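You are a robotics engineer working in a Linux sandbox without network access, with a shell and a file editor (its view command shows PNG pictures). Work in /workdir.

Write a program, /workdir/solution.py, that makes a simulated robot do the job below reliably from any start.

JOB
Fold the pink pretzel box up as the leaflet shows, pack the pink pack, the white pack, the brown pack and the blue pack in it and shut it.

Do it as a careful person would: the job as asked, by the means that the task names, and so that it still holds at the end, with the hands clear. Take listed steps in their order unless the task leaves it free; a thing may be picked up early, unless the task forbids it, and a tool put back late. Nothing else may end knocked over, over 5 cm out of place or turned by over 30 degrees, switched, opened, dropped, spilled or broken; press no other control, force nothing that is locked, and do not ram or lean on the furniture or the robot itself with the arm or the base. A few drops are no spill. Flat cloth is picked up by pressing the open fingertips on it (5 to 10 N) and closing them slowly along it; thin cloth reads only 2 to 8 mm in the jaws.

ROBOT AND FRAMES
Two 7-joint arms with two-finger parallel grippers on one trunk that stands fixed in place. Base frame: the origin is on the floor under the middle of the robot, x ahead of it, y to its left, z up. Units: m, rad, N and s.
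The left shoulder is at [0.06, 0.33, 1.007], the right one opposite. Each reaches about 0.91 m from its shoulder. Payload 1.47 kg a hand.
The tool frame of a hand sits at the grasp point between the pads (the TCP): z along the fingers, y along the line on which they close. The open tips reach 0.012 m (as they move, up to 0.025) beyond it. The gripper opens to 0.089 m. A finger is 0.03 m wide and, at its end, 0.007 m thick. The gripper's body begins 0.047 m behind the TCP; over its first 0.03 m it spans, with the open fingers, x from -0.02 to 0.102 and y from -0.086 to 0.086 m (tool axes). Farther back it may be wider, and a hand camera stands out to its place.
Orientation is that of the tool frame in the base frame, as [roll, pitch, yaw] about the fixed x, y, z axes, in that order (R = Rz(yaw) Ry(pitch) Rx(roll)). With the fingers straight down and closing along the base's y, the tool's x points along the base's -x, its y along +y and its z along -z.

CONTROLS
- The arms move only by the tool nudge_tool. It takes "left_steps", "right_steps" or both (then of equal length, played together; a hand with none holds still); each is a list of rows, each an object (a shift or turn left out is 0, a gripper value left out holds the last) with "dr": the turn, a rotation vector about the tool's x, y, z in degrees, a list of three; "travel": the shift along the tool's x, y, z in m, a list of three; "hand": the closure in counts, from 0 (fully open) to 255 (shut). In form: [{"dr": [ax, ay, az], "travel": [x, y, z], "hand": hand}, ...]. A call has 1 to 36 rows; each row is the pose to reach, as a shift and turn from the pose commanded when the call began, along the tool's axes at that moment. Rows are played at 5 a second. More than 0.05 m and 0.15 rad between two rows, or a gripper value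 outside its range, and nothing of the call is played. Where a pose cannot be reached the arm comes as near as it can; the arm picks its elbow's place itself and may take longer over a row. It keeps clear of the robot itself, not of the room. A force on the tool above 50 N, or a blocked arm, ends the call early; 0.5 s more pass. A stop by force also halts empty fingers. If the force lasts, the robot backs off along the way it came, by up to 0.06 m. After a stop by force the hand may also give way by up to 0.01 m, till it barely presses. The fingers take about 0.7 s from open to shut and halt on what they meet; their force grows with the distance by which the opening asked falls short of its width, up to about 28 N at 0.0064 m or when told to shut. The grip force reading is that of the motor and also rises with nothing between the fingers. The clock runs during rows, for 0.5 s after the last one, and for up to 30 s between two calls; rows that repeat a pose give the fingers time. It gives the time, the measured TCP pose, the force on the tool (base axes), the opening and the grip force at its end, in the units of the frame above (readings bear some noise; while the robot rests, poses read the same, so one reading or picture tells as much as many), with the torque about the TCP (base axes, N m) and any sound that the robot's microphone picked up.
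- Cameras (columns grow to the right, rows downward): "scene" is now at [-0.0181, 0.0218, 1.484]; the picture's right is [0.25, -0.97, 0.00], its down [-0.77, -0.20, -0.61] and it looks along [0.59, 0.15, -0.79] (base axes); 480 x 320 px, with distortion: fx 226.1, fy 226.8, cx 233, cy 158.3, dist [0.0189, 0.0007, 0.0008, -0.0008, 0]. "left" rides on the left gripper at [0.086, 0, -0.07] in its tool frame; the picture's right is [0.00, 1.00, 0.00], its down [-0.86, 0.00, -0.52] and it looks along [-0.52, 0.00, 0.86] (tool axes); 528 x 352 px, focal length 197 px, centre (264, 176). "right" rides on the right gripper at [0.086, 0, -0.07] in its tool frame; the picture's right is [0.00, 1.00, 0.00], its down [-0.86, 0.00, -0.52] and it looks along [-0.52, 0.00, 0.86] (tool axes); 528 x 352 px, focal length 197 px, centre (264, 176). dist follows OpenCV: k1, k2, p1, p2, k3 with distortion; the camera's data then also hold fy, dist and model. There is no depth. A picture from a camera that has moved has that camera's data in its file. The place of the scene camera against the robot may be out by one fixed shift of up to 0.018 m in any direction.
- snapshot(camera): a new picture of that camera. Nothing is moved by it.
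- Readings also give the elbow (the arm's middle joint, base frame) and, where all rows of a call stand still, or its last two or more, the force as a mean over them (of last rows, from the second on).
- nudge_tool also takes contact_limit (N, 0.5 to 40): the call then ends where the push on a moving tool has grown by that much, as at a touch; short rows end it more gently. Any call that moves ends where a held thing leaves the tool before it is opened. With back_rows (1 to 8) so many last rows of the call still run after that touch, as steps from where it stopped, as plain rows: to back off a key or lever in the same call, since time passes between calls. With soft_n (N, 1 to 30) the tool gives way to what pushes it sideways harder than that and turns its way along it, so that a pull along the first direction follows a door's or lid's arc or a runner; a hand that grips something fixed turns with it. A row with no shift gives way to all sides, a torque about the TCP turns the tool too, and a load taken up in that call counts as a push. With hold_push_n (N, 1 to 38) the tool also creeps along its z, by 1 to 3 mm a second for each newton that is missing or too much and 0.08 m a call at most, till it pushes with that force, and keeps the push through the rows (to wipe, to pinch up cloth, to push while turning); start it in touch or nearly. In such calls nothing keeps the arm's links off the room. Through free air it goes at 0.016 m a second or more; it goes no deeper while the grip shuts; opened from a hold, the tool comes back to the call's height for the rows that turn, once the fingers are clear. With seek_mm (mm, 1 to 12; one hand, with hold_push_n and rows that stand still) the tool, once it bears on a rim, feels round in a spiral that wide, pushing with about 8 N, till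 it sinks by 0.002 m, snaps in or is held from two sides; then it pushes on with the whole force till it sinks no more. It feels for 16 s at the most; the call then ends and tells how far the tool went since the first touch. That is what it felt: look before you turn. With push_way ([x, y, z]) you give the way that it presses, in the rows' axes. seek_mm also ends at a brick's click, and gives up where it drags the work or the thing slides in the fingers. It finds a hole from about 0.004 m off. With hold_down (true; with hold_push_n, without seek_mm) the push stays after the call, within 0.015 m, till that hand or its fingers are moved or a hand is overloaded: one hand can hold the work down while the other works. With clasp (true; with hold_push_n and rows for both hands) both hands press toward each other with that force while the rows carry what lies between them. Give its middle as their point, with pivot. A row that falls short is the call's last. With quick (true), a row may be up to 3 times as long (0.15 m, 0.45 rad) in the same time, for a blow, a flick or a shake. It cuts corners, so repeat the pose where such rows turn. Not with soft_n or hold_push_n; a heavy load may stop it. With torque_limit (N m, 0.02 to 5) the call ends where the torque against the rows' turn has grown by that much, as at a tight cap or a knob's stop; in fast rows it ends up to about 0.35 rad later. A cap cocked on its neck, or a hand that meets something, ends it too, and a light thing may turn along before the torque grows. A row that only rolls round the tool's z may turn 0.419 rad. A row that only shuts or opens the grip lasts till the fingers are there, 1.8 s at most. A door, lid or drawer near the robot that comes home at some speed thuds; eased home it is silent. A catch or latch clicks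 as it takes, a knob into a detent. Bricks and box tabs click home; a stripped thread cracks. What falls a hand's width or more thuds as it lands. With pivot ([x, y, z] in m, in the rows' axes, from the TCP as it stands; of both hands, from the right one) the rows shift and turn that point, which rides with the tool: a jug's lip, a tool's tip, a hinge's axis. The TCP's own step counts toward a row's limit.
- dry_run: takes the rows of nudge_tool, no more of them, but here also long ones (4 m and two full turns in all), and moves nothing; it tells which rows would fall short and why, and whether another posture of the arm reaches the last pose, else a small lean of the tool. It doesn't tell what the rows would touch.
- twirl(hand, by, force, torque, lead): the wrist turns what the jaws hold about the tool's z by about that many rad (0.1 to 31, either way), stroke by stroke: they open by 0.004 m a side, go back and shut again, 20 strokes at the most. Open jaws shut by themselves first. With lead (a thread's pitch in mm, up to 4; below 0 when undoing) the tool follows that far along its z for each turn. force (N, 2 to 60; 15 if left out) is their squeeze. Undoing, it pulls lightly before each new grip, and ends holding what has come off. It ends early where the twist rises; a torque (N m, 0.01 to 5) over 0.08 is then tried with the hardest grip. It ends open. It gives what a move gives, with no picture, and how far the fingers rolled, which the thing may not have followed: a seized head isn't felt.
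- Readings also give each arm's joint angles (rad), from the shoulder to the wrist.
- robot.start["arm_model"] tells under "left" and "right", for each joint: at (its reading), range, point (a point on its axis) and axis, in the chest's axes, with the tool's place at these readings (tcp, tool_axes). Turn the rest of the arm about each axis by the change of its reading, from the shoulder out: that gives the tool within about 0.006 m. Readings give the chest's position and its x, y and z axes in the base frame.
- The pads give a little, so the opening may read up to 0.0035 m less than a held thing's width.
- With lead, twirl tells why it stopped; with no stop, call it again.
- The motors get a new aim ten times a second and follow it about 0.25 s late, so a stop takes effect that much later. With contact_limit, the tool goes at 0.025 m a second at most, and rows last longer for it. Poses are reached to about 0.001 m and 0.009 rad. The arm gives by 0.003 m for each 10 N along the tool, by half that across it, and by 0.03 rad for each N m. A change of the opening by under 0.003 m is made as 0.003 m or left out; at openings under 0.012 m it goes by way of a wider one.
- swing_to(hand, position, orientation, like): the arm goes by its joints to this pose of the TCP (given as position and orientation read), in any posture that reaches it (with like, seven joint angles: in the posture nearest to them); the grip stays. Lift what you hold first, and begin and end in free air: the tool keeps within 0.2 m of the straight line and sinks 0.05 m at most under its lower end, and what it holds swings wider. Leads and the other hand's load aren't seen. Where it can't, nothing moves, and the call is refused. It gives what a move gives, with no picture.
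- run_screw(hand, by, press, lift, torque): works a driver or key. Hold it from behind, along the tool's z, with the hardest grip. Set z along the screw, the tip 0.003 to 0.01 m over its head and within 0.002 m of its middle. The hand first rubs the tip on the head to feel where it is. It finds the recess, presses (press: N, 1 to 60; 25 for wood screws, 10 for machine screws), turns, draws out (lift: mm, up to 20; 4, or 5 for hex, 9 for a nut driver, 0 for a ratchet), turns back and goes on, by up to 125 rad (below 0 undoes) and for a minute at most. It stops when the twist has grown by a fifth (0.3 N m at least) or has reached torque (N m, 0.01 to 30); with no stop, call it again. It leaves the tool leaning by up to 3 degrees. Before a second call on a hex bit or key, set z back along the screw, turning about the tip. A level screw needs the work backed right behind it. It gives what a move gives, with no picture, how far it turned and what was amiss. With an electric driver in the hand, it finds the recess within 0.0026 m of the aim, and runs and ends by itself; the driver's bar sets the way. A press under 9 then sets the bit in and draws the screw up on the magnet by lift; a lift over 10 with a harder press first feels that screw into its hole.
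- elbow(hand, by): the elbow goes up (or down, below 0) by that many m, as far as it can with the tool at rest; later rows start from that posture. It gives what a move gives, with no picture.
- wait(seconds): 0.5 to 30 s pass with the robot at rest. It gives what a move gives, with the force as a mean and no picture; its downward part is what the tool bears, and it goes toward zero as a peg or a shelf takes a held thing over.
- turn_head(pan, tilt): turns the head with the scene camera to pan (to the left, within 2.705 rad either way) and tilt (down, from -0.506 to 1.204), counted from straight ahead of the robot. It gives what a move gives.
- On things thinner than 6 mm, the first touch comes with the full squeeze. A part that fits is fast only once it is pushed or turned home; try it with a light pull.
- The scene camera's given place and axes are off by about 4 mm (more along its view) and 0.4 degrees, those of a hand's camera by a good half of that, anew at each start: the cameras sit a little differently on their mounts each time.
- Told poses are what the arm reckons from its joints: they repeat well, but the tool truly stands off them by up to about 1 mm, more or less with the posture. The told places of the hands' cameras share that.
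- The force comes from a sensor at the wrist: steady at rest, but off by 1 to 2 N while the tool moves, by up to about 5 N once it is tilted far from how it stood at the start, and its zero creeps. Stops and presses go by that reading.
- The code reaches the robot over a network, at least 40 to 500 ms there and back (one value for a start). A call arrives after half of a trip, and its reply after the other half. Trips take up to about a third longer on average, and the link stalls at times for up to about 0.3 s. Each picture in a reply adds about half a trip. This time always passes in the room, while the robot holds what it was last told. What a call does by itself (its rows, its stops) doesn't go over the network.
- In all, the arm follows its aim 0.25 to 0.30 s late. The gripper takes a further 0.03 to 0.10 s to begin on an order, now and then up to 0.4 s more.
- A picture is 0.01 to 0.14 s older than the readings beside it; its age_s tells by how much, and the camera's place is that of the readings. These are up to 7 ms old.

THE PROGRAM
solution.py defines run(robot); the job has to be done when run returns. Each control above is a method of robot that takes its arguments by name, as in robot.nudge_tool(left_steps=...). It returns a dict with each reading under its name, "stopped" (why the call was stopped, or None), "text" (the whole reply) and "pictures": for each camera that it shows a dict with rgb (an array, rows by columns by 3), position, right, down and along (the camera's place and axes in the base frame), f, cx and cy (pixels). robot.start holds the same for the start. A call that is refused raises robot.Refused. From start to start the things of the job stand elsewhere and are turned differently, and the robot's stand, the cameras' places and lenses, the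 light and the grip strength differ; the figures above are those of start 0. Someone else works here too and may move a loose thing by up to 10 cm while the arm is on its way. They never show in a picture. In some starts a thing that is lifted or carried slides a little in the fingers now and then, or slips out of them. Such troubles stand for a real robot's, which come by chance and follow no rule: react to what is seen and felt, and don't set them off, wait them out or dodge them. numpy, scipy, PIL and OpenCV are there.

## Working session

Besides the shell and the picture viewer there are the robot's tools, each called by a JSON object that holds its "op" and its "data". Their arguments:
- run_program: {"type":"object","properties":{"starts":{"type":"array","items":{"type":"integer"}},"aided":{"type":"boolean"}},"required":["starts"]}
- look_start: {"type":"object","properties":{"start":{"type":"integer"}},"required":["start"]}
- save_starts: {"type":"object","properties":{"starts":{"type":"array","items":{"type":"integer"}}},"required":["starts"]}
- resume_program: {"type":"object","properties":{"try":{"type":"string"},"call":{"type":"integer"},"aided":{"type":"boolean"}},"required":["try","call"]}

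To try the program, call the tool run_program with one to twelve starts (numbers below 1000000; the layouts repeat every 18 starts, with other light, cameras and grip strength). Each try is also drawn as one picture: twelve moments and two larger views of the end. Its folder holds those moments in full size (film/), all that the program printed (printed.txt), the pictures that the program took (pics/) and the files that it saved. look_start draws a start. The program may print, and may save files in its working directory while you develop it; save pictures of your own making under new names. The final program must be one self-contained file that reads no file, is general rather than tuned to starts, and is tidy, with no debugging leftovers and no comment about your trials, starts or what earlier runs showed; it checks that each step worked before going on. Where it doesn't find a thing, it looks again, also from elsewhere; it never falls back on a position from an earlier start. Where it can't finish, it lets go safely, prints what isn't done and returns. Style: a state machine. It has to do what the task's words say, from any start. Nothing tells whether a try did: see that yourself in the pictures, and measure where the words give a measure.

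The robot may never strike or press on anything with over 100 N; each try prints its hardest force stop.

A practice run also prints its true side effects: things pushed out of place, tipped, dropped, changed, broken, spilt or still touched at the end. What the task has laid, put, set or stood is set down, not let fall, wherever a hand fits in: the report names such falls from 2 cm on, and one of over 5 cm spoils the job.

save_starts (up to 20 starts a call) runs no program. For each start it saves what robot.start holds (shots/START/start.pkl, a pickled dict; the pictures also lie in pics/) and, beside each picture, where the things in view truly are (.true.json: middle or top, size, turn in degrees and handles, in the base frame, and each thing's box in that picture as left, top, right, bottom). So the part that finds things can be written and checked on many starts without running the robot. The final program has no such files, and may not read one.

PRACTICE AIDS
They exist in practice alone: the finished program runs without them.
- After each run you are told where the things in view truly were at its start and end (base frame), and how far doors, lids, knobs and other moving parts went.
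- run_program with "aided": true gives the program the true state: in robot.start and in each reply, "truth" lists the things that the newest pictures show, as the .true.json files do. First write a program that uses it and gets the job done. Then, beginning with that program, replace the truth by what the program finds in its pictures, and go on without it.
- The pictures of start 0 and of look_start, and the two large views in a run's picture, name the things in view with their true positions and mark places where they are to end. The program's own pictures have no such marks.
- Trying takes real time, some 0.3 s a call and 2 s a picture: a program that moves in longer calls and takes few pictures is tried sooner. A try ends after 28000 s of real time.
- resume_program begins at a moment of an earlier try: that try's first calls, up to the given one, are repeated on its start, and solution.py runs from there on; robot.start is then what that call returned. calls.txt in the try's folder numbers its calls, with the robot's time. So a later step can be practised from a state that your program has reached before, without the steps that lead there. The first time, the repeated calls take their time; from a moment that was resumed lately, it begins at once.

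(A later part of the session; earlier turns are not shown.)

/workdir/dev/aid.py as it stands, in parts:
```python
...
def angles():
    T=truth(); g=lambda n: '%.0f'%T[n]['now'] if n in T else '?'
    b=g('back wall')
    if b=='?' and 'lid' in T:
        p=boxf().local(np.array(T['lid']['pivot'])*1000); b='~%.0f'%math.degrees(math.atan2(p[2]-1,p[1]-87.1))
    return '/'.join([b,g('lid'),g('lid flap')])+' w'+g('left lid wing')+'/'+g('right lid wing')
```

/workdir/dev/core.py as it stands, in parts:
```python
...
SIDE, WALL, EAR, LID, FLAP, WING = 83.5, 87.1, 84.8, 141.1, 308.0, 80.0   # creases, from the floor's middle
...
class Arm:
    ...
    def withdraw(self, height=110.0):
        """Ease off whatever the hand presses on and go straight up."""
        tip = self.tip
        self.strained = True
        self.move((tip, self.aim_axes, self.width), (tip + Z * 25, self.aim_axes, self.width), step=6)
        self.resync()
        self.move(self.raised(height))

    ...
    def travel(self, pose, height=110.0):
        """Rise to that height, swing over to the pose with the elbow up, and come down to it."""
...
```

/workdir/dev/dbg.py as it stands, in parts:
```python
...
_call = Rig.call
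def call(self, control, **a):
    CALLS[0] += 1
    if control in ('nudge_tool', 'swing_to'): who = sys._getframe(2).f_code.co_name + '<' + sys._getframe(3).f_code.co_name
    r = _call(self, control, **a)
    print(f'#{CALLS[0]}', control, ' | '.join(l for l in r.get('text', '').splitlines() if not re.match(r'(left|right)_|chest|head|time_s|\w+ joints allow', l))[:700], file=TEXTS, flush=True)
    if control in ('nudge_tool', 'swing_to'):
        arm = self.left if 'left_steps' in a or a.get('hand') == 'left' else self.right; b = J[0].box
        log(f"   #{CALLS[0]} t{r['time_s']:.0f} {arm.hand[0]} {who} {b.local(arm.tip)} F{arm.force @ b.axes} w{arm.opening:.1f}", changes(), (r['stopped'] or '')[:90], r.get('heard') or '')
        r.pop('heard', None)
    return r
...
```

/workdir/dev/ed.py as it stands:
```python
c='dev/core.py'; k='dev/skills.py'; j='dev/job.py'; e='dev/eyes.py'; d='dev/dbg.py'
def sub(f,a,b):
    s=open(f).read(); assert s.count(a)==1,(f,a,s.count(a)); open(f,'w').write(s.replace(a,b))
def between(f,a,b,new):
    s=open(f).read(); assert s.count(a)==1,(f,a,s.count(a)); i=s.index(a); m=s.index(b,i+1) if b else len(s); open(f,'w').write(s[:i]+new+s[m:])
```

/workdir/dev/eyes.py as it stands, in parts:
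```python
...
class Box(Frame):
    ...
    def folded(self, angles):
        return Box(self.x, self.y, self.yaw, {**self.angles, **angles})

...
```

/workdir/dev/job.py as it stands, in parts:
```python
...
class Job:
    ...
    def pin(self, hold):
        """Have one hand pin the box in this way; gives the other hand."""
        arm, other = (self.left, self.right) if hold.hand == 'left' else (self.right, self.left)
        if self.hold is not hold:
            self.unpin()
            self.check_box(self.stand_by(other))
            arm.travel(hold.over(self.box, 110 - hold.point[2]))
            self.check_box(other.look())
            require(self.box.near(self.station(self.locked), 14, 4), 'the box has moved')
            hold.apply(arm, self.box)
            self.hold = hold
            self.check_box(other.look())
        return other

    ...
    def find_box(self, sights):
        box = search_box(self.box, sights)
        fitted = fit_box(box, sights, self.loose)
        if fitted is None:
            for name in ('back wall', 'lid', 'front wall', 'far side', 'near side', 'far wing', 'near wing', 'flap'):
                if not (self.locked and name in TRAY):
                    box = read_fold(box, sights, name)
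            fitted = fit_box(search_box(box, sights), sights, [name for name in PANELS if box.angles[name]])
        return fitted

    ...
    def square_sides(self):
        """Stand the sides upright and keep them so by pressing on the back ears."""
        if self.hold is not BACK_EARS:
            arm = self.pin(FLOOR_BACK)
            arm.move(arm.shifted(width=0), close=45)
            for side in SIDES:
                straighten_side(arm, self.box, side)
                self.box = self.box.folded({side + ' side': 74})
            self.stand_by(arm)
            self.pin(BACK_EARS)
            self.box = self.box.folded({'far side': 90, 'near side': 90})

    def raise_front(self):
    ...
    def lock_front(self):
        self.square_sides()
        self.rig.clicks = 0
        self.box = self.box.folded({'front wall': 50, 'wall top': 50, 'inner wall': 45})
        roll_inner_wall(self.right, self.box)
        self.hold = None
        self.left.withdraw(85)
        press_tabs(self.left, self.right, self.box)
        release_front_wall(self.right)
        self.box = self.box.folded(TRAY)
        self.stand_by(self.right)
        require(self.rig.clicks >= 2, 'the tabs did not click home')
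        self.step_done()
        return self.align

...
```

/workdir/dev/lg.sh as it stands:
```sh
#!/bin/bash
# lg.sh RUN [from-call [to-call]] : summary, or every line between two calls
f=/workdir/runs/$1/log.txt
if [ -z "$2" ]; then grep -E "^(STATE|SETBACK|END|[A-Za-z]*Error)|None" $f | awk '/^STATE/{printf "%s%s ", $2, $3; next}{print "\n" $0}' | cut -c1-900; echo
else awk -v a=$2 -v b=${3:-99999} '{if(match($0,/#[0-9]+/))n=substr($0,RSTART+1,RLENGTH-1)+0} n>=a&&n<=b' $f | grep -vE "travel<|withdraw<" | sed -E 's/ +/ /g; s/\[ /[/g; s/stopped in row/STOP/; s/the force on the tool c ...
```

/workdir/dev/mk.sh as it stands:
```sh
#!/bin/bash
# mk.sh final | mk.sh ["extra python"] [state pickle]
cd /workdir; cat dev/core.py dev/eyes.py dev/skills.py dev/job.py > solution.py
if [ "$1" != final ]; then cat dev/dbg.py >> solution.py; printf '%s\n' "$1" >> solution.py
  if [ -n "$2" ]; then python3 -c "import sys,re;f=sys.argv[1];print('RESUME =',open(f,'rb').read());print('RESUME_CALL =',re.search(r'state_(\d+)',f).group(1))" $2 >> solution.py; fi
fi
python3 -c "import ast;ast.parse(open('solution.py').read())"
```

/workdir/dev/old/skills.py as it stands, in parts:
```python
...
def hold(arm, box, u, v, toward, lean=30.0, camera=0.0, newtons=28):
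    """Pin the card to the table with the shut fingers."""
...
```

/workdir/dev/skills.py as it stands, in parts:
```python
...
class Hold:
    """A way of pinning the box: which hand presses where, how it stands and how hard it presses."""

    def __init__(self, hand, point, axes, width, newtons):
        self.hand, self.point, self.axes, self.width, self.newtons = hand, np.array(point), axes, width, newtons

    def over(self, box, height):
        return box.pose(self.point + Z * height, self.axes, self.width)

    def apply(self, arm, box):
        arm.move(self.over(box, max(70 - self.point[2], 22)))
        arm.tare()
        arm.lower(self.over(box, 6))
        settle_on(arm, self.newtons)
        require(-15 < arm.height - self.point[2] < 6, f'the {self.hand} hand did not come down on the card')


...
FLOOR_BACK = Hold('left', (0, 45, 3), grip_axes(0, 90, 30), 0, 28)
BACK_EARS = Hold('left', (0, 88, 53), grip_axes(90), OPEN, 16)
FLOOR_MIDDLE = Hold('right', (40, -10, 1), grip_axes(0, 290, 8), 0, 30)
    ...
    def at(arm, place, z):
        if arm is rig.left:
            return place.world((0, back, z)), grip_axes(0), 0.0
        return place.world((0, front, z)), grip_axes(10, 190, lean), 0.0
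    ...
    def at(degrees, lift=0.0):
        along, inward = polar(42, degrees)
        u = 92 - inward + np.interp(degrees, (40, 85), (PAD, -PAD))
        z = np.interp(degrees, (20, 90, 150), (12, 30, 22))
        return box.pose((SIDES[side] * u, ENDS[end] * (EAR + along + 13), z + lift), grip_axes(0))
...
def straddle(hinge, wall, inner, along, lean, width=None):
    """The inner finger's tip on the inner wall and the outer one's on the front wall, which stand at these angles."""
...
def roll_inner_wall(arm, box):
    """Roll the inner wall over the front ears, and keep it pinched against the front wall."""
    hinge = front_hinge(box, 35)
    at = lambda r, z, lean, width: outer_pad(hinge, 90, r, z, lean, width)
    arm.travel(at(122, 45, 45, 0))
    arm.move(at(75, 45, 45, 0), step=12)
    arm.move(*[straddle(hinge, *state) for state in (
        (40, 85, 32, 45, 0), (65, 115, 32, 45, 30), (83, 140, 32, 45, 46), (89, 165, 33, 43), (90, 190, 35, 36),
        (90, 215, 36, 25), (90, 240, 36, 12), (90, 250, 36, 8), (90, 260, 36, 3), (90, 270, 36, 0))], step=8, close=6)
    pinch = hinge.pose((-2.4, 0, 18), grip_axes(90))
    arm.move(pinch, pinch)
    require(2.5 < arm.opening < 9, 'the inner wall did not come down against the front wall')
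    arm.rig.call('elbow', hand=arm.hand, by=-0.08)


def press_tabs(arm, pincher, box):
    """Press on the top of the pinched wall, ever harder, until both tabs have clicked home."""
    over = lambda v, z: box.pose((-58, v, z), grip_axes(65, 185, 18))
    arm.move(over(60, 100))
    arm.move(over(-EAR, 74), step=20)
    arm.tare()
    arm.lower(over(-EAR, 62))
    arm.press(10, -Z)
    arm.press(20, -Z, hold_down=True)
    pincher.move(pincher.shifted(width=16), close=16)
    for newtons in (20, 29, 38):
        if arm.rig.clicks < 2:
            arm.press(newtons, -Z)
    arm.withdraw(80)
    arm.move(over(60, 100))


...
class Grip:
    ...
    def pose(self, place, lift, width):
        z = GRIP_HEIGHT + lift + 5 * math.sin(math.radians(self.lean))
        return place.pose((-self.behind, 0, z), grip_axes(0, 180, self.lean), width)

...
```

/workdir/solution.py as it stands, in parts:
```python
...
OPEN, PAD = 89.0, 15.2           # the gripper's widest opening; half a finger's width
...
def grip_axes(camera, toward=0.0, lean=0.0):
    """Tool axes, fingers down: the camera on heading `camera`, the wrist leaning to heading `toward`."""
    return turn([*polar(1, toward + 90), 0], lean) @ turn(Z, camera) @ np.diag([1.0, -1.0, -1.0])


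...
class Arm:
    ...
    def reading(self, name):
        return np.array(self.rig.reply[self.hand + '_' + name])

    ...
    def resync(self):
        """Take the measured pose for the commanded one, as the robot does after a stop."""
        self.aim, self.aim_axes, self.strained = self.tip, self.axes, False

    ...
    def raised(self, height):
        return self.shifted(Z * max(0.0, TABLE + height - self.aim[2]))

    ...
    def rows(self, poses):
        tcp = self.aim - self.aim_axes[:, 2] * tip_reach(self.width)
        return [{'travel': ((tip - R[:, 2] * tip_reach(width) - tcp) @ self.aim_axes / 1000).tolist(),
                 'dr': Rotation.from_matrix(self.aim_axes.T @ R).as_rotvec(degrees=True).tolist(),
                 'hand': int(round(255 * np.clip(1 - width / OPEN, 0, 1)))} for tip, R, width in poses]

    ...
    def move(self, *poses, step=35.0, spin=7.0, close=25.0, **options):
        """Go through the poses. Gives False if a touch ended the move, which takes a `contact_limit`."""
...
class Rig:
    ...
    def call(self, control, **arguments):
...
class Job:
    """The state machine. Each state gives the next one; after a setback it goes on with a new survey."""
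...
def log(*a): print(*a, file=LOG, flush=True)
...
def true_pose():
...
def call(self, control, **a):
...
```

```bash
cd /workdir && diff <(sed -n '/^def press_tabs/,/^def tuck_ear/p' runs/060_start1/solution.py) <(sed -n '/^def press_tabs/,/^def tuck_ear/p' dev/skills.py); sed -n 193,197p runs/063_start3/calls.txt | cut -c1-300
cat > /tmp/x.py <<'E'
def lock_front(self):
    L, R = self.left, self.right; R.width = 0; L.width = OPEN; R.resync(); L.resync(); L.move(L.raised(85))
    box = self.box = self.box.at(true_pose())
    def dry(tag):
        log(tag, 'R', R.reading('elbow')*1000, R.reading('joint angles').tolist(), 'L', L.reading('elbow')*1000)
        for u, cam, tow, lean in ((-58,65,185,18),(-58,90,180,18),(-58,90,180,30),(-58,65,155,25),(-58,65,155,35),(-58,50,140,30),(-58,50,140,40),(-58,35,125,35),(-58,120,180,20)):
            over = lambda v, z: box.pose((u, v, z), grip_axes(cam, tow, lean))
            t = self.rig.robot.dry_run(left_steps=L.rows([over(60, 100), over(0, 90), over(-85, 74), over(-85, 45), over(-100, 45), over(-120, 45)]))['text']
            log(tag, u, cam, tow, lean, t[:160].replace('\n', ' '))
    dry('R0')
    for by in (-0.04, -0.04, -0.04):
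        r = self.rig.call('elbow', hand='right', by=by); log(r['text'][-200:]); dry('elbow')
Job.lock_front = lock_front
E
cp runs/063_start3/state_159_lock_front.pkl /tmp/state_194_lock_front.pkl; dev/mk.sh "$(cat /tmp/x.py)" /tmp/state_194_lock_front.pkl
```

```text
3c3
<     over = lambda v, z: box.pose((-55, v, z), grip_axes(65, 185, 18))
---
>     over = lambda v, z: box.pose((-58, v, z), grip_axes(65, 185, 18))
193 346.0 s nudge_tool
194 347.6 s elbow
195 349.8 s nudge_tool
196 350.7 s nudge_tool
197 352.4 s nudge_tool
```

{"op": "resume_program", "data": {"try": "063_start3", "call": 194, "aided": true}}

```text
start 3: the program ran to its end; ended at 357 s after 40 calls; force stops 0; side effects: wb box front is still touched; wb box inner is still touched; picture: runs/064_start3/film.png
truly, at the start (base frame, m): pink pretzel box middle [0.634, 0.12, 0.741], turned -27.0 degrees; pink pack middle [0.531, -0.15, 0.75], turned -164.0 degrees; pink pretzel box inside top [0.634, 0.121, 0.742], turned -27.0 degrees; white pack middle [0.539, -0.263, 0.75], turned -175.0 degrees; brown pack middle [0.728, -0.155, 0.75], turned -79.0 degrees; blue pack middle [0.699, -0.234, 0.75], turned -96.0 degrees; pink pretzel box left front ear middle [0.484, 0.068, 0.741], turned to -0.0 degrees (shut 90.0, open 0.0); pink pretzel box left side middle [0.535, 0.17, 0.741], turned to -0.0 degrees (shut 90.0, open 0.0); white tray middle [0.66, -0.44, 0.75], turned -90.0 degrees; pink pretzel box front wall middle [0.582, 0.018, 0.741], turned to -0.0 degrees (shut 90.0, open 0.0); pink pretzel box wall top middle [0.569, -0.008, 0.741], turned to -0.0 degrees (shut 90.0, open 0.0); pink pretzel box inner wall middle [0.556, -0.034, 0.741], turned to -0.0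 degrees (shut 90.0, open 0.0); pink pretzel box left back ear middle [0.587, 0.271, 0.741], turned to 0.0 degrees (shut 90.0, open 0.0); pink pretzel box back wall middle [0.685, 0.222, 0.741], turned to -0.0 degrees (shut 90.0, open 0.0); pink pretzel box right front ear middle [0.681, -0.032, 0.741], turned to -0.0 degrees (shut 90.0, open 0.0); pink pretzel box right side middle [0.732, 0.07, 0.741], turned to -0.0 degrees (shut 90.0, open 0.0)
truly, at the end (base frame, m): pink pretzel box middle [0.535, 0.083, 0.741], turned -16.0 degrees; pink pack middle [0.495, -0.399, 0.75], turned 91.0 degrees; pink pretzel box inside top [0.536, 0.084, 0.742], turned -16.0 degrees; white pack middle [0.539, -0.263, 0.75], turned -175.0 degrees; brown pack middle [0.728, -0.155, 0.75], turned -79.0 degrees; blue pack middle [0.699, -0.234, 0.75], turned -96.0 degrees; pink pretzel box right front ear middle [0.563, -0.014, 0.767], turned to 89.6 degrees (shut 90.0, open 0.0); pink pretzel box wall top middle [0.512, 0.001, 0.796], turned to 69.4 degrees (shut 90.0, open 0.0); pink pretzel box inner wall middle [0.512, 0.003, 0.77], turned to 110.8 degrees (shut 90.0, open 0.0); pink pretzel box front wall middle [0.511, -0.001, 0.768], turned to 90.0 degrees (shut 90.0, open 0.0); pink pretzel box left back ear middle [0.506, 0.183, 0.768], turned to 83.8 degrees (shut 90.0, open 0.0); pink pretzel box right back ear middle [0.612, 0.152, 0.767], turned to 83.7 degrees (shut 90.0, open 0.0); pink pretzel box back wall middle [0.567, 0.193, 0.741], turned to 0.0 degrees (shut 90.0, open 0.0); pink pretzel box left front ear middle [0.459, 0.016, 0.768], turned to 89.6 degrees (shut 90.0, open 0.0); pink pretzel box right side middle [0.615, 0.06, 0.768], turned to 91.2 degrees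 (shut 90.0, open 0.0); pink pretzel box left side middle [0.454, 0.106, 0.768], turned to 88.6 degrees (shut 90.0, open 0.0)
truly, parts that move: pink pretzel box left front ear turns from 90 (shut) to 0 (open) degrees: -0 at the start, -11.2 to 164.3 on the way, 89.6 at the end; pink pretzel box left side turns from 90 (shut) to 0 (open) degrees: -0 at the start, -0 to 144.3 on the way, 88.6 at the end; pink pretzel box front wall turns from 90 (shut) to 0 (open) degrees: -0 at the start, -0 to 97.5 on the way, 90 at the end; pink pretzel box wall top turns from 90 (shut) to 0 (open) degrees: -0 at the start, -0 to 70.1 on the way, 69.4 at the end; pink pretzel box inner wall turns from 90 (shut) to 0 (open) degrees: -0 at the start, -0 to 110.8 on the way, 110.8 at the end; pink pretzel box left back ear turns from 90 (shut) to 0 (open) degrees: 0 at the start, -11.1 to 165.3 on the way, 83.8 at the end; pink pretzel box back wall turns from 90 (shut) to 0 (open) degrees: -0 at the start, -0 to -0 on the way, 0 at the end; pink pretzel box right front ear turns from 90 (shut) to 0 (open) degrees: -0 at the start, -8.8 to 163.8 on the way, 89.6 at the end
Not done: the inner wall is not in its slots, the back wall is not up, the wings and the flap are not in, not every pack is in the box, the lid is not shut.
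```

```bash
cd /workdir && grep -v "^   #" runs/064_start3/log.txt | cut -c1-230 | sed 's/left hand would fall short/SHORT/; s/the arm would meet the other arm; //; s/every row is in reach/ok/'; grep -v "^   #" runs/062_start3/log.txt | head -20 | grep -v "every\|would"
```

```text
R0 R [ 138.9  -71.1 1131. ] [1.456, 1.066, -1.164, 1.677, 1.066, 1.164, 0.271] L [ 200.8  281.8 1265. ]
R0 -58 65 185 18 SHORT: row 3, 4, 5, 6 (row 3: short by 0.066 m and 0.0 rad; no clear posture reaches the last pose from h
R0 -58 90 180 18 SHORT: row 3, 4, 5, 6 (row 3: short by 0.045 m and 0.0 rad; no clear posture reaches the last pose from h
R0 -58 90 180 30 SHORT: row 3, 4, 5, 6 (row 3: short by 0.018 m and 0.0 rad; no clear posture reaches the last pose from h
R0 -58 65 155 25 ok
R0 -58 65 155 35 ok
R0 -58 50 140 30 ok
R0 -58 50 140 40 ok
R0 -58 35 125 35 ok
R0 -58 120 180 20 SHORT: row 3, 4, 5, 6 (row 3: short by 0.023 m and 0.0 rad; no clear posture reaches the last pose from h
1.662, 1.251, 1.319, 0.211]
right_elbow: [0.1271, -0.0519, 1.0909]
chest position: [0.0, 0.0001, 1.0069]
chest axes: [[1.0, 0.0, 0.0], [0.0, 1.0, 0.0], [0.0, 0.0, 1.0]]
head pan, tilt: [-0.087, 0.864]
elbow R [ 127.1  -51.9 1090.9] [1.513, 1.239, -1.337, 1.662, 1.251, 1.319, 0.211] L [ 200.8  281.8 1265. ]
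elbow -58 65 185 18 SHORT: row 3, 4, 5, 6 (row 3: short by 0.072 m and 0.0 rad; no clear posture reaches the last pose from h
elbow -58 90 180 18 SHORT: row 3, 4, 5, 6 (row 3: short by 0.049 m and 0.0 rad; no clear posture reaches the last pose from h
elbow -58 90 180 30 SHORT: row 3, 4, 5, 6 (row 3: short by 0.038 m and 0.0 rad; no clear posture reaches the last pose from h
elbow -58 65 155 25 SHORT: row 6 (row 6: short by 0.015 m and 0.0 rad; no clear posture reaches the last pose from here; it d
elbow -58 65 155 35 ok
elbow -58 50 140 30 ok
elbow -58 50 140 40 ok
elbow -58 35 125 35 ok
elbow -58 120 180 20 SHORT: row 3, 4, 5, 6 (row 3: short by 0.027 m and 0.0 rad; no clear posture reaches the last pose from h
6, 1.656, 1.381, 1.442, 0.183]
right_elbow: [0.122, -0.044, 1.059]
chest position: [0.0, 0.0001, 1.0069]
chest axes: [[1.0, 0.0, 0.0], [0.0, 1.0, 0.0], [0.0, 0.0, 1.0]]
head pan, tilt: [-0.087, 0.864]
elbow R [ 122.  -44. 1059.] [1.536, 1.372, -1.456, 1.656, 1.381, 1.442, 0.183] L [ 200.8  281.8 1265. ]
elbow -58 65 185 18 SHORT: row 3, 4, 5, 6 (row 3: short by 0.074 m and 0.0 rad; no clear posture reaches the last pose from h
elbow -58 90 180 18 SHORT: row 3, 4, 5, 6 (row 3: short by 0.051 m and 0.0 rad; no clear posture reaches the last pose from h
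elbow -58 90 180 30 SHORT: row 3, 4, 5, 6 (row 3: short by 0.043 m and 0.0 rad; no clear posture reaches the last pose from h
elbow -58 65 155 25 SHORT: row 5, 6 (row 5: short by 0.004 m and 0.0 rad; no clear posture reaches the last pose from here; i
elbow -58 65 155 35 SHORT: row 6 (row 6: short by 0.01 m and 0.0 rad; no clear posture reaches the last pose from here; it do
elbow -58 50 140 30 ok
elbow -58 50 140 40 ok
elbow -58 35 125 35 ok
elbow -58 120 180 20 SHORT: row 3, 4, 5, 6 (row 3: short by 0.027 m and 0.0 rad; no clear posture reaches the last pose from h
 1.651, 1.518, 1.58, 0.171]
right_elbow: [0.1211, -0.0389, 1.0219]
chest position: [0.0, 0.0001, 1.0069]
chest axes: [[1.0, 0.0, 0.0], [0.0, 1.0, 0.0], [0.0, 0.0, 1.0]]
head pan, tilt: [-0.087, 0.864]
elbow R [ 121.1  -38.9 1021.9] [1.543, 1.52, -1.583, 1.651, 1.518, 1.58, 0.171] L [ 200.8  281.8 1265. ]
elbow -58 65 185 18 SHORT: row 3, 4, 5, 6 (row 3: short by 0.076 m and 0.0 rad; no clear posture reaches the last pose from h
elbow -58 90 180 18 SHORT: row 3, 4, 5, 6 (row 3: short by 0.053 m and 0.0 rad; no clear posture reaches the last pose from h
elbow -58 90 180 30 SHORT: row 3, 4, 5, 6 (row 3: short by 0.046 m and 0.0 rad; no clear posture reaches the last pose from h
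elbow -58 65 155 25 SHORT: row 5, 6 (row 5: short by 0.009 m and 0.0 rad; no clear posture reaches the last pose from here; i
elbow -58 65 155 35 SHORT: row 6 (row 6: short by 0.019 m and 0.0 rad; no clear posture reaches the last pose from here; it d
elbow -58 50 140 30 ok
elbow -58 50 140 40 ok
elbow -58 35 125 35 ok
elbow -58 120 180 20 SHORT: row 3, 4, 5, 6 (row 3: short by 0.026 m and 0.0 rad; no clear posture reaches the last pose from h
END 354.8 ['lock_front', 'raise_back', 'fold_wings', 'fill', 'shut']
[ 0.2 -0.2  1.2]
[ 336.8 -367.1 1109.1]
```

```bash
cd /workdir && python3 - <<'E'
exec(open('dev/ed.py').read())
sub(k,"""    arm.rig.call('elbow', hand=arm.hand, by=-0.08)
""","")
sub(k,"grip_axes(65, 185, 18)","grip_axes(52, 142, 30)")
sub(d,"""    r = _call(self, control, **a)
""","""    try: r = _call(self, control, **a)
    except Setback as e: CALLS[0] -= 1; log('   REFUSED', str(e)[:150]); raise
""")
E
python3 dev/reach.py "[(272,460),(335,570),(450,450),(440,620)]" | grep -E "^[0-9]|press_tabs"; dev/lg.sh 063_start1 218 227 | cut -c1-150;  dev/lg.sh 063_start1 228 245 | cut -c1-220; dev/lg.sh 063_start1 300 309; dev/lg.sh 063_start3 18 27
```

```text
272 460
   l press_tabs lock_front margin 0.02 (j4) q6 0.01 q4min 2.69
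335 570
   l press_tabs lock_front margin 0.23 (j4) q6 0.02 q4min 2.53
450 450
   l press_tabs lock_front margin 0.64 (j4) q6 0.09 q4min 2.08
440 620
   l press_tabs lock_front margin 0.56 (j4) q6 0.13 q4min 2.18
 #219 t364 r roll_inner_wall<lock_front [35.5 -162.6 45.3] F[-0. -0.3 0.4] w0.0 nfe=89 
 #220 t370 r roll_inner_wall<lock_front [35.4 -84.1 19.7] F[-1.8 1.2 0.8] w6.5 wt=70 iw=110 fw=90 
 #221 t371 r roll_inner_wall<lock_front [35.5 -84.1 19.3] F[-2.1 1.6 3.2] w6.5 
 #226 t378 l press_tabs<lock_front [-62.4 58.9 111.5] F[-0.3 -0.3 -0.3] w0.0 
 #227 t380 l press_tabs<lock_front [-57.4 -30.2 84.3] F[-0.1 0.2 -0.1] w0.0 
SETBACK lock_front the left arm fell short
 #228 t383 r open_up<let_go [35.7 -85. 7.5] F[-0.4 0.1 -0.1] w88.8 ffe=82 fw=49 iw=64 wt=38 ns=74 nfe=84 fs=74 
STATE survey #232 t390
 #234 t394 l survey<g [55.2 232.6 285. ] F[-0.1 0.1 -0.1] w0.0 
 #236 t398 r survey<g [193.6 -269.4 285.2] F[0.3 -0.3 0.1] w88.8 
 FIT [33, 34] [385 77 -15.3] [342, 373] err [-0.4 0.2] -0.3 fw=48 wt=42(38) iw=61(64) fs=90 fbe=84(80) ffe=96(82) ns=76 nbe=78(80) nfe=88 
 #240 t402 l survey<g [205.9 214.9 285.5] F[-0.2 0. 0.1] w0.0 
 #241 t405 r survey<g [310.9 -173. 285.1] F[0.1 -0.4 0.2] w0.0 
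 FIT [35, 36] [385 78 -15.3] [253, 256] err [-0.1 0.6] -0.1 fw=49 wt=40 iw=61 fs=80(74) fbe=84(80) ffe=96(82) ns=75 nbe=82(80) nfe=88 
 table 299.0 459.0 {'blue': '[589 -252 10.0]', 'pink': '[346 -382 0.0]', 'white': '[396 -260 170.0]', 'brown': '[544 -622 90.0]'} [-1.2 0.5 1.3 -0.3 0.1 0.1] [1.1 3.2 -2.9 0.1 0.2 -0.2]
STATE clear #243 t405
STATE align #243 t405
 #244 t408 l stand_by<align [10.7 289.4 165.5] F[-0.2 0.1 -0.2] w0.0 
 FIT [37] [385 78 -15.3] [128, 129] err [-0.3 1. ] -0.3 fw=49 wt=40 iw=61 fs=80 fbe=84(80) ffe=96 ns=75 nbe=82(80) nfe=88 
 #300 t485 l settle_on<apply [0. 87.6 41. ] F[0.8 -0.5 13.1] w91.2 
 #301 t486 l press<settle_on [0.1 87.7 40.9] F[-0.9 -1.3 16. ] w91.7 
 FIT [46] [388 85 -16.1] [45, 47] err [0.1 -2.2] -0.0 fw=49 wt=34(38) iw=65(64) fs=75(92) fbe=84(81) ffe=98(89) ns=91(92) nbe=71(81) nfe=88(89) 
 #303 t489 r roll_inner_wall<lock_front [34.9 -209.3 109.4] F[0.8 0. 0.6] w0.0 
 #305 t492 r roll_inner_wall<lock_front [34.4 -161.8 44.8] F[0.8 0. 0.8] w0.0 
 #306 t498 r roll_inner_wall<lock_front [35.9 -84. 22.7] F[-0.1 -3.8 7.9] w34.8 wt=66 iw=114 fw=90 
 #307 t499 r roll_inner_wall<lock_front [35.9 -83.9 21.4] F[0.1 -4.8 8.7] w34.8 
SETBACK lock_front the inner wall did not come down against the front wall
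 #308 t502 r open_up<let_go [35. -84.6 5.3] F[0.1 0.7 0.3] w88.8 fw=84 iw=82 wt=47 
 #19 t35 r take_pack<pick_up [29.1 -287.3 30.5] F[-0. -0.1 -0.2] w64.1 
 #20 t37 r take_pack<pick_up [29.1 -287.8 9.9] F[-0.5 0.5 0.2] w64.1 
 #21 t38 r take_pack<pick_up [29.1 -287.8 12.3] F[-0. 0.4 0.1] w52.1 
 #22 t40 r carry_pack<clear [29. -288.1 47.9] F[-0.3 0.2 0.1] w48.5 STOP 2 (right hand): the held thing left the tool; the commanded pose is now the 
SETBACK clear the right hand lost what it held
 #23 t41 r open_up<let_go [29. -288.1 37.5] F[0.2 0.3 0.3] w88.8 
STATE survey #27 t47
```

```bash
cd /workdir && ls runs/063_start1/film runs/063_start1/pics | head -30; dev/lg.sh 063_start1 360 380; dev/lg.sh 063_start3 250 270; dev/lg.sh 063_start0 285 298
```

```text
runs/063_start1/film:
00_0s.png
01_26s.png
02_60s.png
03_86s.png
04_111s.png
05_140s.png
06_185s.png
07_239s.png
08_302s.png
09_375s.png
10_489s.png
11_595s.png

runs/063_start1/pics:
000_left.json
000_left.png
000_right.json
000_right.png
000_scene.json
000_scene.png
007_left.json
007_left.png
008_right.json
008_right.png
010_left.json
010_left.png
013_left.json
013_left.png
016_right.json
 FIT [58] [383 91 -16.5] [49, 53] err [-3.9 0.7] -0.7 fw=46(48) wt=37(39) iw=76(65) fs=74(75) fbe=84(80) ffe=98(82) ns=79(74) nbe=74(80) nfe=91 
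 #362 t573 l apply<pin [0.2 88.6 75.4] F[0.2 -0.1 -0.8] w88.8 
 #363 t574 l lower<apply [0.1 88.5 60. ] F[0.4 0. 2.3] w88.8 
 #364 t576 l press<settle_on [0.2 88.3 52.1] F[-0.3 0.9 3.7] w89.5 ns=83 fs=82 
 #365 t577 l settle_on<apply [0.2 89.2 52.1] F[-0.2 0.5 3.6] w89.5 
 #366 t579 l press<settle_on [1. 89.3 41.4] F[-3.5 1.8 16.1] w91.7 ns=92 fs=92 
 #367 t580 l settle_on<apply [0.3 89.4 41.5] F[0. -0.7 14.6] w91.2 
 #368 t582 l press<settle_on [-0.1 89.6 41.3] F[-1.2 -1.3 15.1] w91.2 
 FIT [59] [386 87 -16.0] [58, 60] err [-0.1 -2. ] -0.1 fw=50 wt=32(39) iw=68(65) fs=74(91) fbe=84(79) ffe=98 ns=90(92) nbe=73(79) nfe=91 
 #370 t584 r roll_inner_wall<lock_front [34.8 -209.1 109.9] F[0.6 -0.2 0.7] w0.0 ffe=89 
 #372 t588 r roll_inner_wall<lock_front [36. -162.8 45.7] F[0.5 -0.2 0.4] w0.0 nfe=89 
 #373 t594 r roll_inner_wall<lock_front [36.6 -84. 22.9] F[-0.2 -3.5 7.7] w34.8 wt=66 iw=114 fw=90 
 #374 t595 r roll_inner_wall<lock_front [36.6 -83.9 22.1] F[-0.6 -3.3 8.8] w34.8 
SETBACK lock_front the inner wall did not come down against the front wall
END 595.2 ['lock_front', 'raise_back', 'fold_wings', 'fill', 'shut']
 #250 t432 l press<settle_on [1.1 88.2 50.3] F[0.3 0.3 3.1] w89.5 fs=84 ns=86 
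 #251 t433 l settle_on<apply [0.8 88.1 49.8] F[0.2 0.3 2.9] w90.0 
 #252 t435 l press<settle_on [1.6 88.4 41.4] F[-5.9 0.8 16. ] w91.7 fs=92 ns=92 
 #253 t436 l settle_on<apply [1. 88.5 41.7] F[1.5 0.5 13.2] w91.2 
 #254 t438 l press<settle_on [1. 88.5 41.7] F[-0.3 0.6 16.5] w91.2 
 FIT [41] [533 78 -15.5] [44, 45] err [-0. 0.6] 0.1 fw=51 wt=33(38) iw=66(64) fs=74(92) fbe=83(83) ffe=94 ns=91(92) nbe=76(84) nfe=89 
 #256 t441 r roll_inner_wall<lock_front [34.9 -209.2 110.3] F[-0.3 0.1 0.2] w0.0 ffe=89 
 #258 t444 r roll_inner_wall<lock_front [35.2 -161.5 45.8] F[-0.8 -0. 0. ] w0.0 nfe=89 
 #259 t451 r roll_inner_wall<lock_front [36.2 -68.2 38.4] F[-2.3 11.1 20.7] w11.5 iw=111 wt=14 nbe=71 fw=83 fbe=72 
 #260 t452 r roll_inner_wall<lock_front [35. -83.9 17.6] F[-0.4 1.3 0.3] w0.0 wt=57 fw=90 nbe=62 fbe=69 STOP 2 (right hand): the held thing left the tool; the commanded pose is now the 
 #261 t453 r roll_inner_wall<lock_front [34.8 -84.4 18.1] F[0. 1.8 0.1] w0.0 iw=114 
SETBACK lock_front the inner wall did not come down against the front wall
END 452.7 ['lock_front', 'raise_back', 'fold_wings', 'fill', 'shut']
 #285 t523 l settle_on<apply [0.8 88.7 42. ] F[-0.2 -0.4 14.2] w91.2 
 #286 t525 l press<settle_on [0.7 88.9 42. ] F[-0.5 -0.8 17.1] w91.2 
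 FIT [45] [484 124 -15.9] [71, 99] err [1.4 -2.5] 0.2 fw=51 wt=55(40) iw=42(64) fs=74(92) fbe=84(83) ffe=87 ns=90(92) nbe=75(83) nfe=87 
 #288 t528 r roll_inner_wall<lock_front [35. -209. 109.5] F[0. 0. -0.2] w0.0 ffe=89 
 #290 t532 r roll_inner_wall<lock_front [35.3 -162. 45.4] F[0.4 0.2 0. ] w0.0 nfe=89 
 #291 t539 r roll_inner_wall<lock_front [36.5 -83.6 24.5] F[0.2 -2.1 7.8] w33.8 wt=66 iw=106 fw=90 
 #292 t540 r roll_inner_wall<lock_front [36.5 -83.6 24. ] F[-0.4 -3.1 9.4] w33.8 
SETBACK lock_front the inner wall did not come down against the front wall
 #293 t548 r open_up<let_go [34.9 -84.5 6.2] F[0.1 0.8 0.5] w88.9 fw=84 iw=78 wt=48 
 #296 t552 l open_up<let_go [-2.4 91.2 41.9] F[-0.4 -0.4 15.5] w91.2 
STATE survey #298 t556
```

View /workdir/runs/063_start1/film.png

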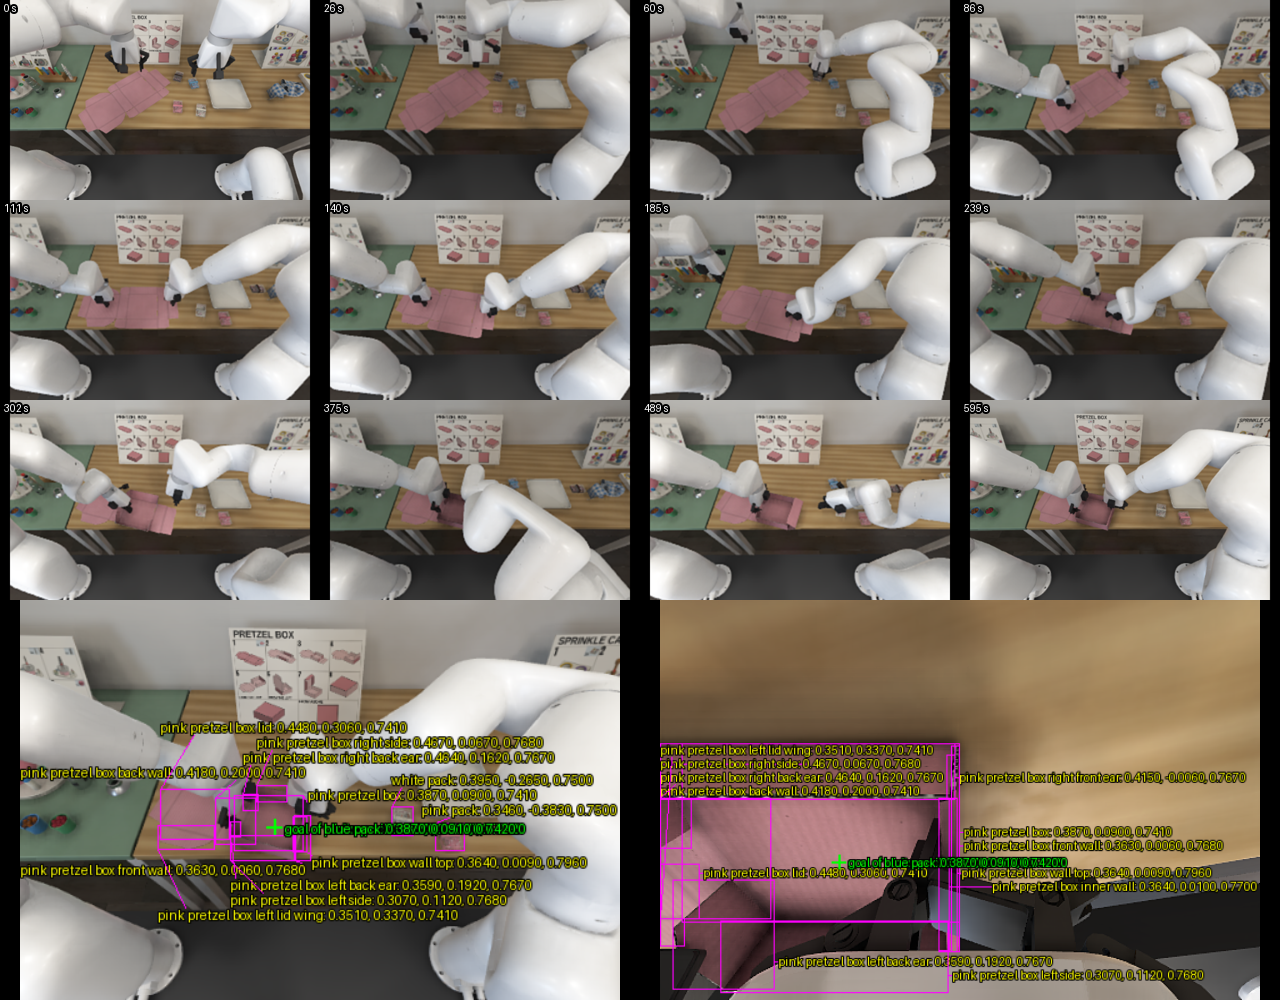

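```bash
cd /workdir && python3 - <<'E'
exec(open('dev/ed.py').read())
between(k,"    arm.travel(at(122, 45, 45, 0))","    pinch = hinge.pose((-2.4",
'''    if box.angles['inner wall'] < 30:
        arm.travel(at(122, 45, 45, 0))
        arm.move(at(75, 45, 45, 0), step=12)
        start = [straddle(hinge, 40, 85, 32, 45, 0), straddle(hinge, 65, 115, 32, 45, 30)]
    else:                        # it is creased already and leans in by itself
        arm.travel(at(80, 55, 45, 68))
        start = [at(44, 26, 45, 68), at(24, 39, 45, 60)]
    arm.move(*start, *[straddle(hinge, *state) for state in (
        (83, 140, 32, 45, 46), (89, 165, 33, 43), (90, 190, 35, 36), (90, 215, 36, 25), (90, 240, 36, 12),
        (90, 250, 36, 8), (90, 260, 36, 3), (90, 270, 36, 0))], step=8, close=6)
''')
sub(k,"grip_axes(52, 142, 30)","grip_axes(68, 158, 27)")
sub(k,"""    arm.move(over(60, 100))
    arm.move(over(-EAR, 74), step=20)""","""    arm.move(over(25, 100))
    arm.move(over(-EAR, 74), step=20)""")
sub(k,"""    arm.withdraw(80)
    arm.move(over(60, 100))""","""    arm.withdraw(80)
    arm.move(over(25, 100))""")
sub(k,'''    """A way of pinning the box: which hand presses where, how it stands and how hard it presses."""

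    def __init__(self, hand, point, axes, width, newtons):
        self.hand, self.point, self.axes, self.width, self.newtons = hand, np.array(point), axes, width, newtons
''','''    """A way of pinning the box: which hand presses where, how it stands, how hard it presses and what that folds."""

    def __init__(self, hand, point, axes, width, newtons, folds=()):
        self.hand, self.point, self.axes, self.width, self.newtons = hand, np.array(point), axes, width, newtons
        self.folds = dict(folds)
''')
sub(k,"grip_axes(90), OPEN, 16)","grip_axes(90), OPEN, 16, {'far side': 91, 'near side': 91})")
sub(j,"""            self.hold = hold
""","""            self.hold, self.box = hold, self.box.folded(hold.folds)
""")
sub(j,"""            self.box = self.box.folded({'far side': 90, 'near side': 90})
""","")
sub(j,"""        self.box = self.box.folded({'front wall': 50, 'wall top': 50, 'inner wall': 45})
        roll_inner_wall(self.right, self.box)
""","""        before, self.box = self.box, self.box.folded({'front wall': 49, 'wall top': 39, 'inner wall': 64})
        roll_inner_wall(self.right, before)
""")
sub(j,"('back wall', 'lid', 'front wall', 'far side',","('back wall', 'lid', 'front wall', 'inner wall', 'far side',")
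E
python3 dev/reach.py "[(272,460),(335,570),(380,660),(450,450),(440,620)]" | grep -E "^[0-9]|press_tabs"; ls runs/063_start1/*lock_front* runs/063_start3/*lock_front*; grep -c . runs/063_start1/calls.txt; dev/mk.sh "MAX_FAILS=1" runs/063_start1/state_260_lock_front.pkl; sed -n 258,261p runs/063_start1/calls.txt; grep -E "^#(258|259|260|261) " runs/063_start1/texts.txt
```

```text
272 460
   l press_tabs lock_front margin 0.03 (j4) q6 0.07 q4min 2.71
335 570
   l press_tabs lock_front margin 0.16 (j4) q6 0.01 q4min 2.56
380 660
   l press_tabs lock_front margin 0.29 (j4) q6 0.00 q4min 2.43
450 450
   l press_tabs lock_front margin 0.58 (j4) q6 0.01 q4min 2.12
440 620
   l press_tabs lock_front margin 0.50 (j4) q6 0.00 q4min 2.22
runs/063_start1/state_186_lock_front.pkl
runs/063_start1/state_260_lock_front.pkl
runs/063_start1/state_327_lock_front.pkl
runs/063_start3/state_159_lock_front.pkl
runs/063_start3/state_213_lock_front.pkl
374
258 431.5 s nudge_tool
259 432.9 s swing_to
260 433.0 s snapshot
261 434.9 s swing_to
#258 nudge_tool 
#259 swing_to 
#260 snapshot taken
#261 swing_to 
```

{"op": "resume_program", "data": {"try": "063_start1", "call": 260, "aided": true}}

```text
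start 1: the program ran to its end; ended at 604 s after 117 calls; force stops 1, the hardest at 64 N; side effects: wb box right back ear is still touched; wb box left back ear is still touched; picture: runs/065_start1/film.png
truly, at the start (base frame, m): pink pretzel box middle [0.543, 0.095, 0.741], turned 38.0 degrees; pink pack middle [0.421, -0.138, 0.75], turned -95.0 degrees; pink pretzel box inside top [0.542, 0.095, 0.742], turned 38.0 degrees; white pack middle [0.395, -0.265, 0.75], turned -103.0 degrees; brown pack middle [0.649, -0.163, 0.75], turned 68.0 degrees; blue pack middle [0.591, -0.254, 0.75], turned 101.0 degrees; pink pretzel box left back ear middle [0.386, 0.116, 0.741], turned to 0.0 degrees (shut 90.0, open 0.0); pink pretzel box left side middle [0.456, 0.027, 0.741], turned to -0.0 degrees (shut 90.0, open 0.0); pink pretzel box back wall middle [0.473, 0.185, 0.741], turned to -0.0 degrees (shut 90.0, open 0.0); pink pretzel box left lid wing middle [0.322, 0.212, 0.741], turned to 0.0 degrees (shut 90.0, open 0.0); pink pretzel box left front ear middle [0.526, -0.063, 0.741], turned to -0.0 degrees (shut 90.0, open 0.0); pink pretzel box lid middle [0.405, 0.272, 0.741], turned to 0.0 degrees (shut 90.0, open 0.0); pink pretzel box front wall middle [0.613, 0.004, 0.741], turned to -0.0 degrees (shut 90.0, open 0.0); pink pretzel box right back ear middle [0.56, 0.252, 0.741], turned to 0.0 degrees (shut 90.0, open 0.0); pink pretzel box right side middle [0.63, 0.163, 0.741], turned to -0.0 degrees (shut 90.0, open 0.0); pink pretzel box wall top middle [0.631, -0.019, 0.741], turned to -0.0 degrees (shut 90.0, open 0.0)
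truly, at the end (base frame, m): pink pretzel box middle [0.389, 0.084, 0.742], turned -15.0 degrees; pink pack middle [0.346, -0.383, 0.75], turned -89.0 degrees; pink pretzel box inside top [0.389, 0.085, 0.743], turned -15.0 degrees; white pack middle [0.395, -0.265, 0.75], turned -103.0 degrees; blue pack middle [0.591, -0.254, 0.75], turned 101.0 degrees; pink pretzel box back wall middle [0.418, 0.194, 0.741], turned to 0.4 degrees (shut 90.0, open 0.0); pink pretzel box right back ear middle [0.466, 0.158, 0.767], turned to 76.7 degrees (shut 90.0, open 0.0); pink pretzel box left back ear middle [0.36, 0.186, 0.767], turned to 76.9 degrees (shut 90.0, open 0.0); pink pretzel box right side middle [0.469, 0.063, 0.769], turned to 91.5 degrees (shut 90.0, open 0.0); pink pretzel box left side middle [0.309, 0.105, 0.769], turned to 91.5 degrees (shut 90.0, open 0.0); pink pretzel box lid middle [0.447, 0.301, 0.741], turned to 0.0 degrees (shut 90.0, open 0.0); pink pretzel box inner wall middle [0.363, -0.013, 0.799], turned to 62.6 degrees (shut 90.0, open 0.0); pink pretzel box wall top middle [0.357, -0.036, 0.784], turned to 42.6 degrees (shut 90.0, open 0.0); pink pretzel box right front ear middle [0.419, -0.012, 0.768], turned to 88.9 degrees (shut 90.0, open 0.0); pink pretzel box right lid wing middle [0.546, 0.278, 0.741], turned to 0.1 degrees (shut 90.0, open 0.0); pink pretzel box left front ear middle [0.315, 0.015, 0.768], turned to 88.9 degrees (shut 90.0, open 0.0)
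truly, parts that move: pink pretzel box left back ear turns from 90 (shut) to 0 (open) degrees: 0 at the start, -10.2 to 163.8 on the way, 76.9 at the end; pink pretzel box left side turns from 90 (shut) to 0 (open) degrees: -0 at the start, -0 to 143.7 on the way, 91.5 at the end; pink pretzel box back wall turns from 90 (shut) to 0 (open) degrees: -0 at the start, -4.3 to 0.6 on the way, 0.4 at the end; pink pretzel box left lid wing turns from 90 (shut) to 0 (open) degrees: 0 at the start, 0 to 0.1 on the way, 0.1 at the end; pink pretzel box left front ear turns from 90 (shut) to 0 (open) degrees: -0 at the start, -10.3 to 164.3 on the way, 88.9 at the end; pink pretzel box lid turns from 90 (shut) to 0 (open) degrees: 0 at the start, 0 to 0.1 on the way, 0 at the end; pink pretzel box front wall turns from 90 (shut) to 0 (open) degrees: -0 at the start, -0 to 96.9 on the way, 47.9 at the end; pink pretzel box right back ear turns from 90 (shut) to 0 (open) degrees: 0 at the start, -9.5 to 163.6 on the way, 76.7 at the end
survey: the left arm was stopped: stopped in row 3 (left hand): the force on the tool passed its limit at 64 N (the readings are from after the stop); the commanded pose is now the measured one
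ABORT lock_front the left hand did not come down on the card
Not done: the inner wall is not in its slots, the back wall is not up, the wings and the flap are not in, not every pack is in the box, the lid is not shut.
```

```bash
cd /workdir && dev/lg.sh 065_start1; dev/lg.sh 065_start1 292 335 | cut -c1-210; grep -E "^#(30[3-9]|31[0-9]) .{14,}" runs/065_start1/texts.txt | cut -c1-300
```

```text
lock_front#260 
SETBACK lock_front the left arm was stopped: stopped in row 3 (left hand): the force on the tool passed its limit at 64 N (the readings are from after the stop); the commanded pose is now the measured one
survey#322 clear#333 align#333 lock_front#335 
SETBACK lock_front the left hand did not come down on the card

END 603.9 ['lock_front', 'raise_back', 'fold_wings', 'fill', 'shut']

 #292 t475 l pin<square_sides [0.1 88.3 110.3] F[-0.1 0.1 0. ] w0.0 
 FIT [6] [388 87 -15.7] [53, 53] err [-0.9 -0.2] 0.2 fw=47(48) wt=33(38) iw=66(64) fs=74(74) fbe=84(80) ffe=96(82) ns=74(74) nbe=78(80) nfe=88 
 #295 t478 l apply<pin [0.5 88. 75.1] F[0.4 -0.2 -0.3] w88.8 
 #296 t479 l lower<apply [0.2 88.1 59.8] F[0.2 0.3 1.3] w88.8 
 #297 t482 l press<settle_on [0.8 87.8 51.9] F[-0.5 0.5 3.6] w90.0 ns=83 fs=82 
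 #298 t482 l settle_on<apply [0.4 88.2 51.5] F[-0.2 0.1 3.5] w90.0 
 #299 t484 l press<settle_on [0.3 88.6 41.2] F[-5.3 2.1 15.9] w91.7 ns=92 fs=92 
 #300 t485 l settle_on<apply [-0.5 88.8 41.4] F[0.4 -1.3 13. ] w91.2 
 #301 t487 l press<settle_on [-0.7 88.6 41.2] F[-0.4 -0.5 15.1] w91.2 
 FIT [7] [388 85 -16.0] [49, 51] err [-0.1 -2. ] -0.0 fw=49 wt=34(38) iw=65(64) fs=91(92) fbe=84(80) ffe=96 ns=91(92) nbe=74(80) nfe=88 
 #303 t490 r roll_inner_wall<lock_front [34.8 -143.2 109.7] F[0.9 -0.1 0.4] w0.0 ffe=89 
 #305 t498 r roll_inner_wall<lock_front [35. -83. 24.9] F[-0. 2.6 0.2] w6.7 wt=65 iw=115 fw=90 
 #306 t499 r roll_inner_wall<lock_front [34.9 -82.9 18.8] F[-0.9 3.3 0.8] w6.5 
 #309 t504 l press_tabs<lock_front [-63.3 27.1 110.6] F[-0.1 0.1 0.2] w0.0 
 #310 t505 l press_tabs<lock_front [-57.4 -85.4 74. ] F[-0.4 0.1 0.1] w0.0 
 #311 t506 l lower<press_tabs [-57.2 -84.9 61.7] F[0.1 0.2 -0.2] w0.0 
 #312 t509 l press<press_tabs [-56.5 -85.8 58.3] F[-3.3 1.8 8. ] w0.0 
 #313 t511 l press<press_tabs [-56.2 -86. 58.5] F[0.5 -0.5 4.2] w0.0 wt=68 iw=112 
 #314 t514 r press_tabs<lock_front [35.2 -85.1 18.7] F[0.1 0. -0.2] w16.3 wt=80 iw=92 ns=89 fs=89 
 #315 t516 l press<press_tabs [-54.7 -88.4 57.2] F[-5. 1.6 19.6] w0.0 
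 #316 t518 l press<press_tabs [-53. -89.3 56.8] F[-3.4 1.9 24.1] w0.0 bw=-3 
 #317 t520 l press<press_tabs [-51.1 -94.9 57.8] F[-0.5 1.5 6.2] w0.5 STOP 3 (left hand): the force on the tool passed its limit at 64 N (the readings 
SETBACK lock_front the left arm was stopped: STOP 3 (left hand): the force on the tool passed its limit at 64 N (the readings are from after the stop); the commanded pose is now the measured one
 #318 t522 r open_up<let_go [35.3 -87.6 4.1] F[0.1 0. -0.2] w88.8 iw=66 wt=73 
STATE survey #322 t528
 REFUSED swing_to was refused: it found no way there; nothing moved
 #324 t532 l glide<travel [52. 227.7 285.2] F[0.3 -0. -0.1] w0.0 
 #326 t535 r survey<g [194.4 -272.2 284.7] F[0.4 -0.1 0.3] w88.8 
 FIT [8, 9] [390 83 -14.9] [353, 360] err [0.4 0.5] 0.1 fw=48 wt=36(43) iw=68(63) fs=90 fbe=84(76) ffe=96(83) ns=77 nbe=75(76) nfe=91 
 #330 t540 l survey<g [202.7 206.4 284.8] F[-0.2 0.3 -0.1] w0.0 
 #331 t542 r survey<g [306.5 -181.5 285.2] F[0.5 -0.2 0.3] w0.0 
 FIT [10, 11] [390 83 -15.0] [258, 260] err [0.1 0.5] 0.1 fw=52 wt=38 iw=69 fs=81(77) fbe=84(76) ffe=97(83) ns=78 nbe=77(76) nfe=91 
 table 298.0 459.0 {'blue': '[590 -252 10.0]', 'pink': '[346 -382 0.0]', 'brown': '[546 -622 90.0]', 'white': '[396 -262 170.0]'} [-1.2 0.5 1.3 -0.3 0.1 0.1] [1.1 3.2 -2.9 0.1 0.2 -0.2]
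STATE clear #333 t542
STATE align #333 t542
 #334 t546 l stand_by<align [10.4 289.5 165.3] F[-0. 0.5 -0.1] w0.0 
 FIT [12] [390 84 -15.0] [129, 130] err [-0.1 0.8] 0.0 fw=52 wt=38 iw=69 fs=81 fbe=84(76) ffe=97 ns=78 nbe=77(76) nfe=91 
STATE lock_front #335 t546
#317 nudge_tool stops so far: 1, the hardest at 64 N | stopped in row 3 (left hand): the force on the tool passed its limit at 64 N (the readings are from after the stop); the commanded pose is now the measured one
#318 nudge_tool stops so far: 1, the hardest at 64 N
#319 nudge_tool stops so far: 1, the hardest at 64 N
```

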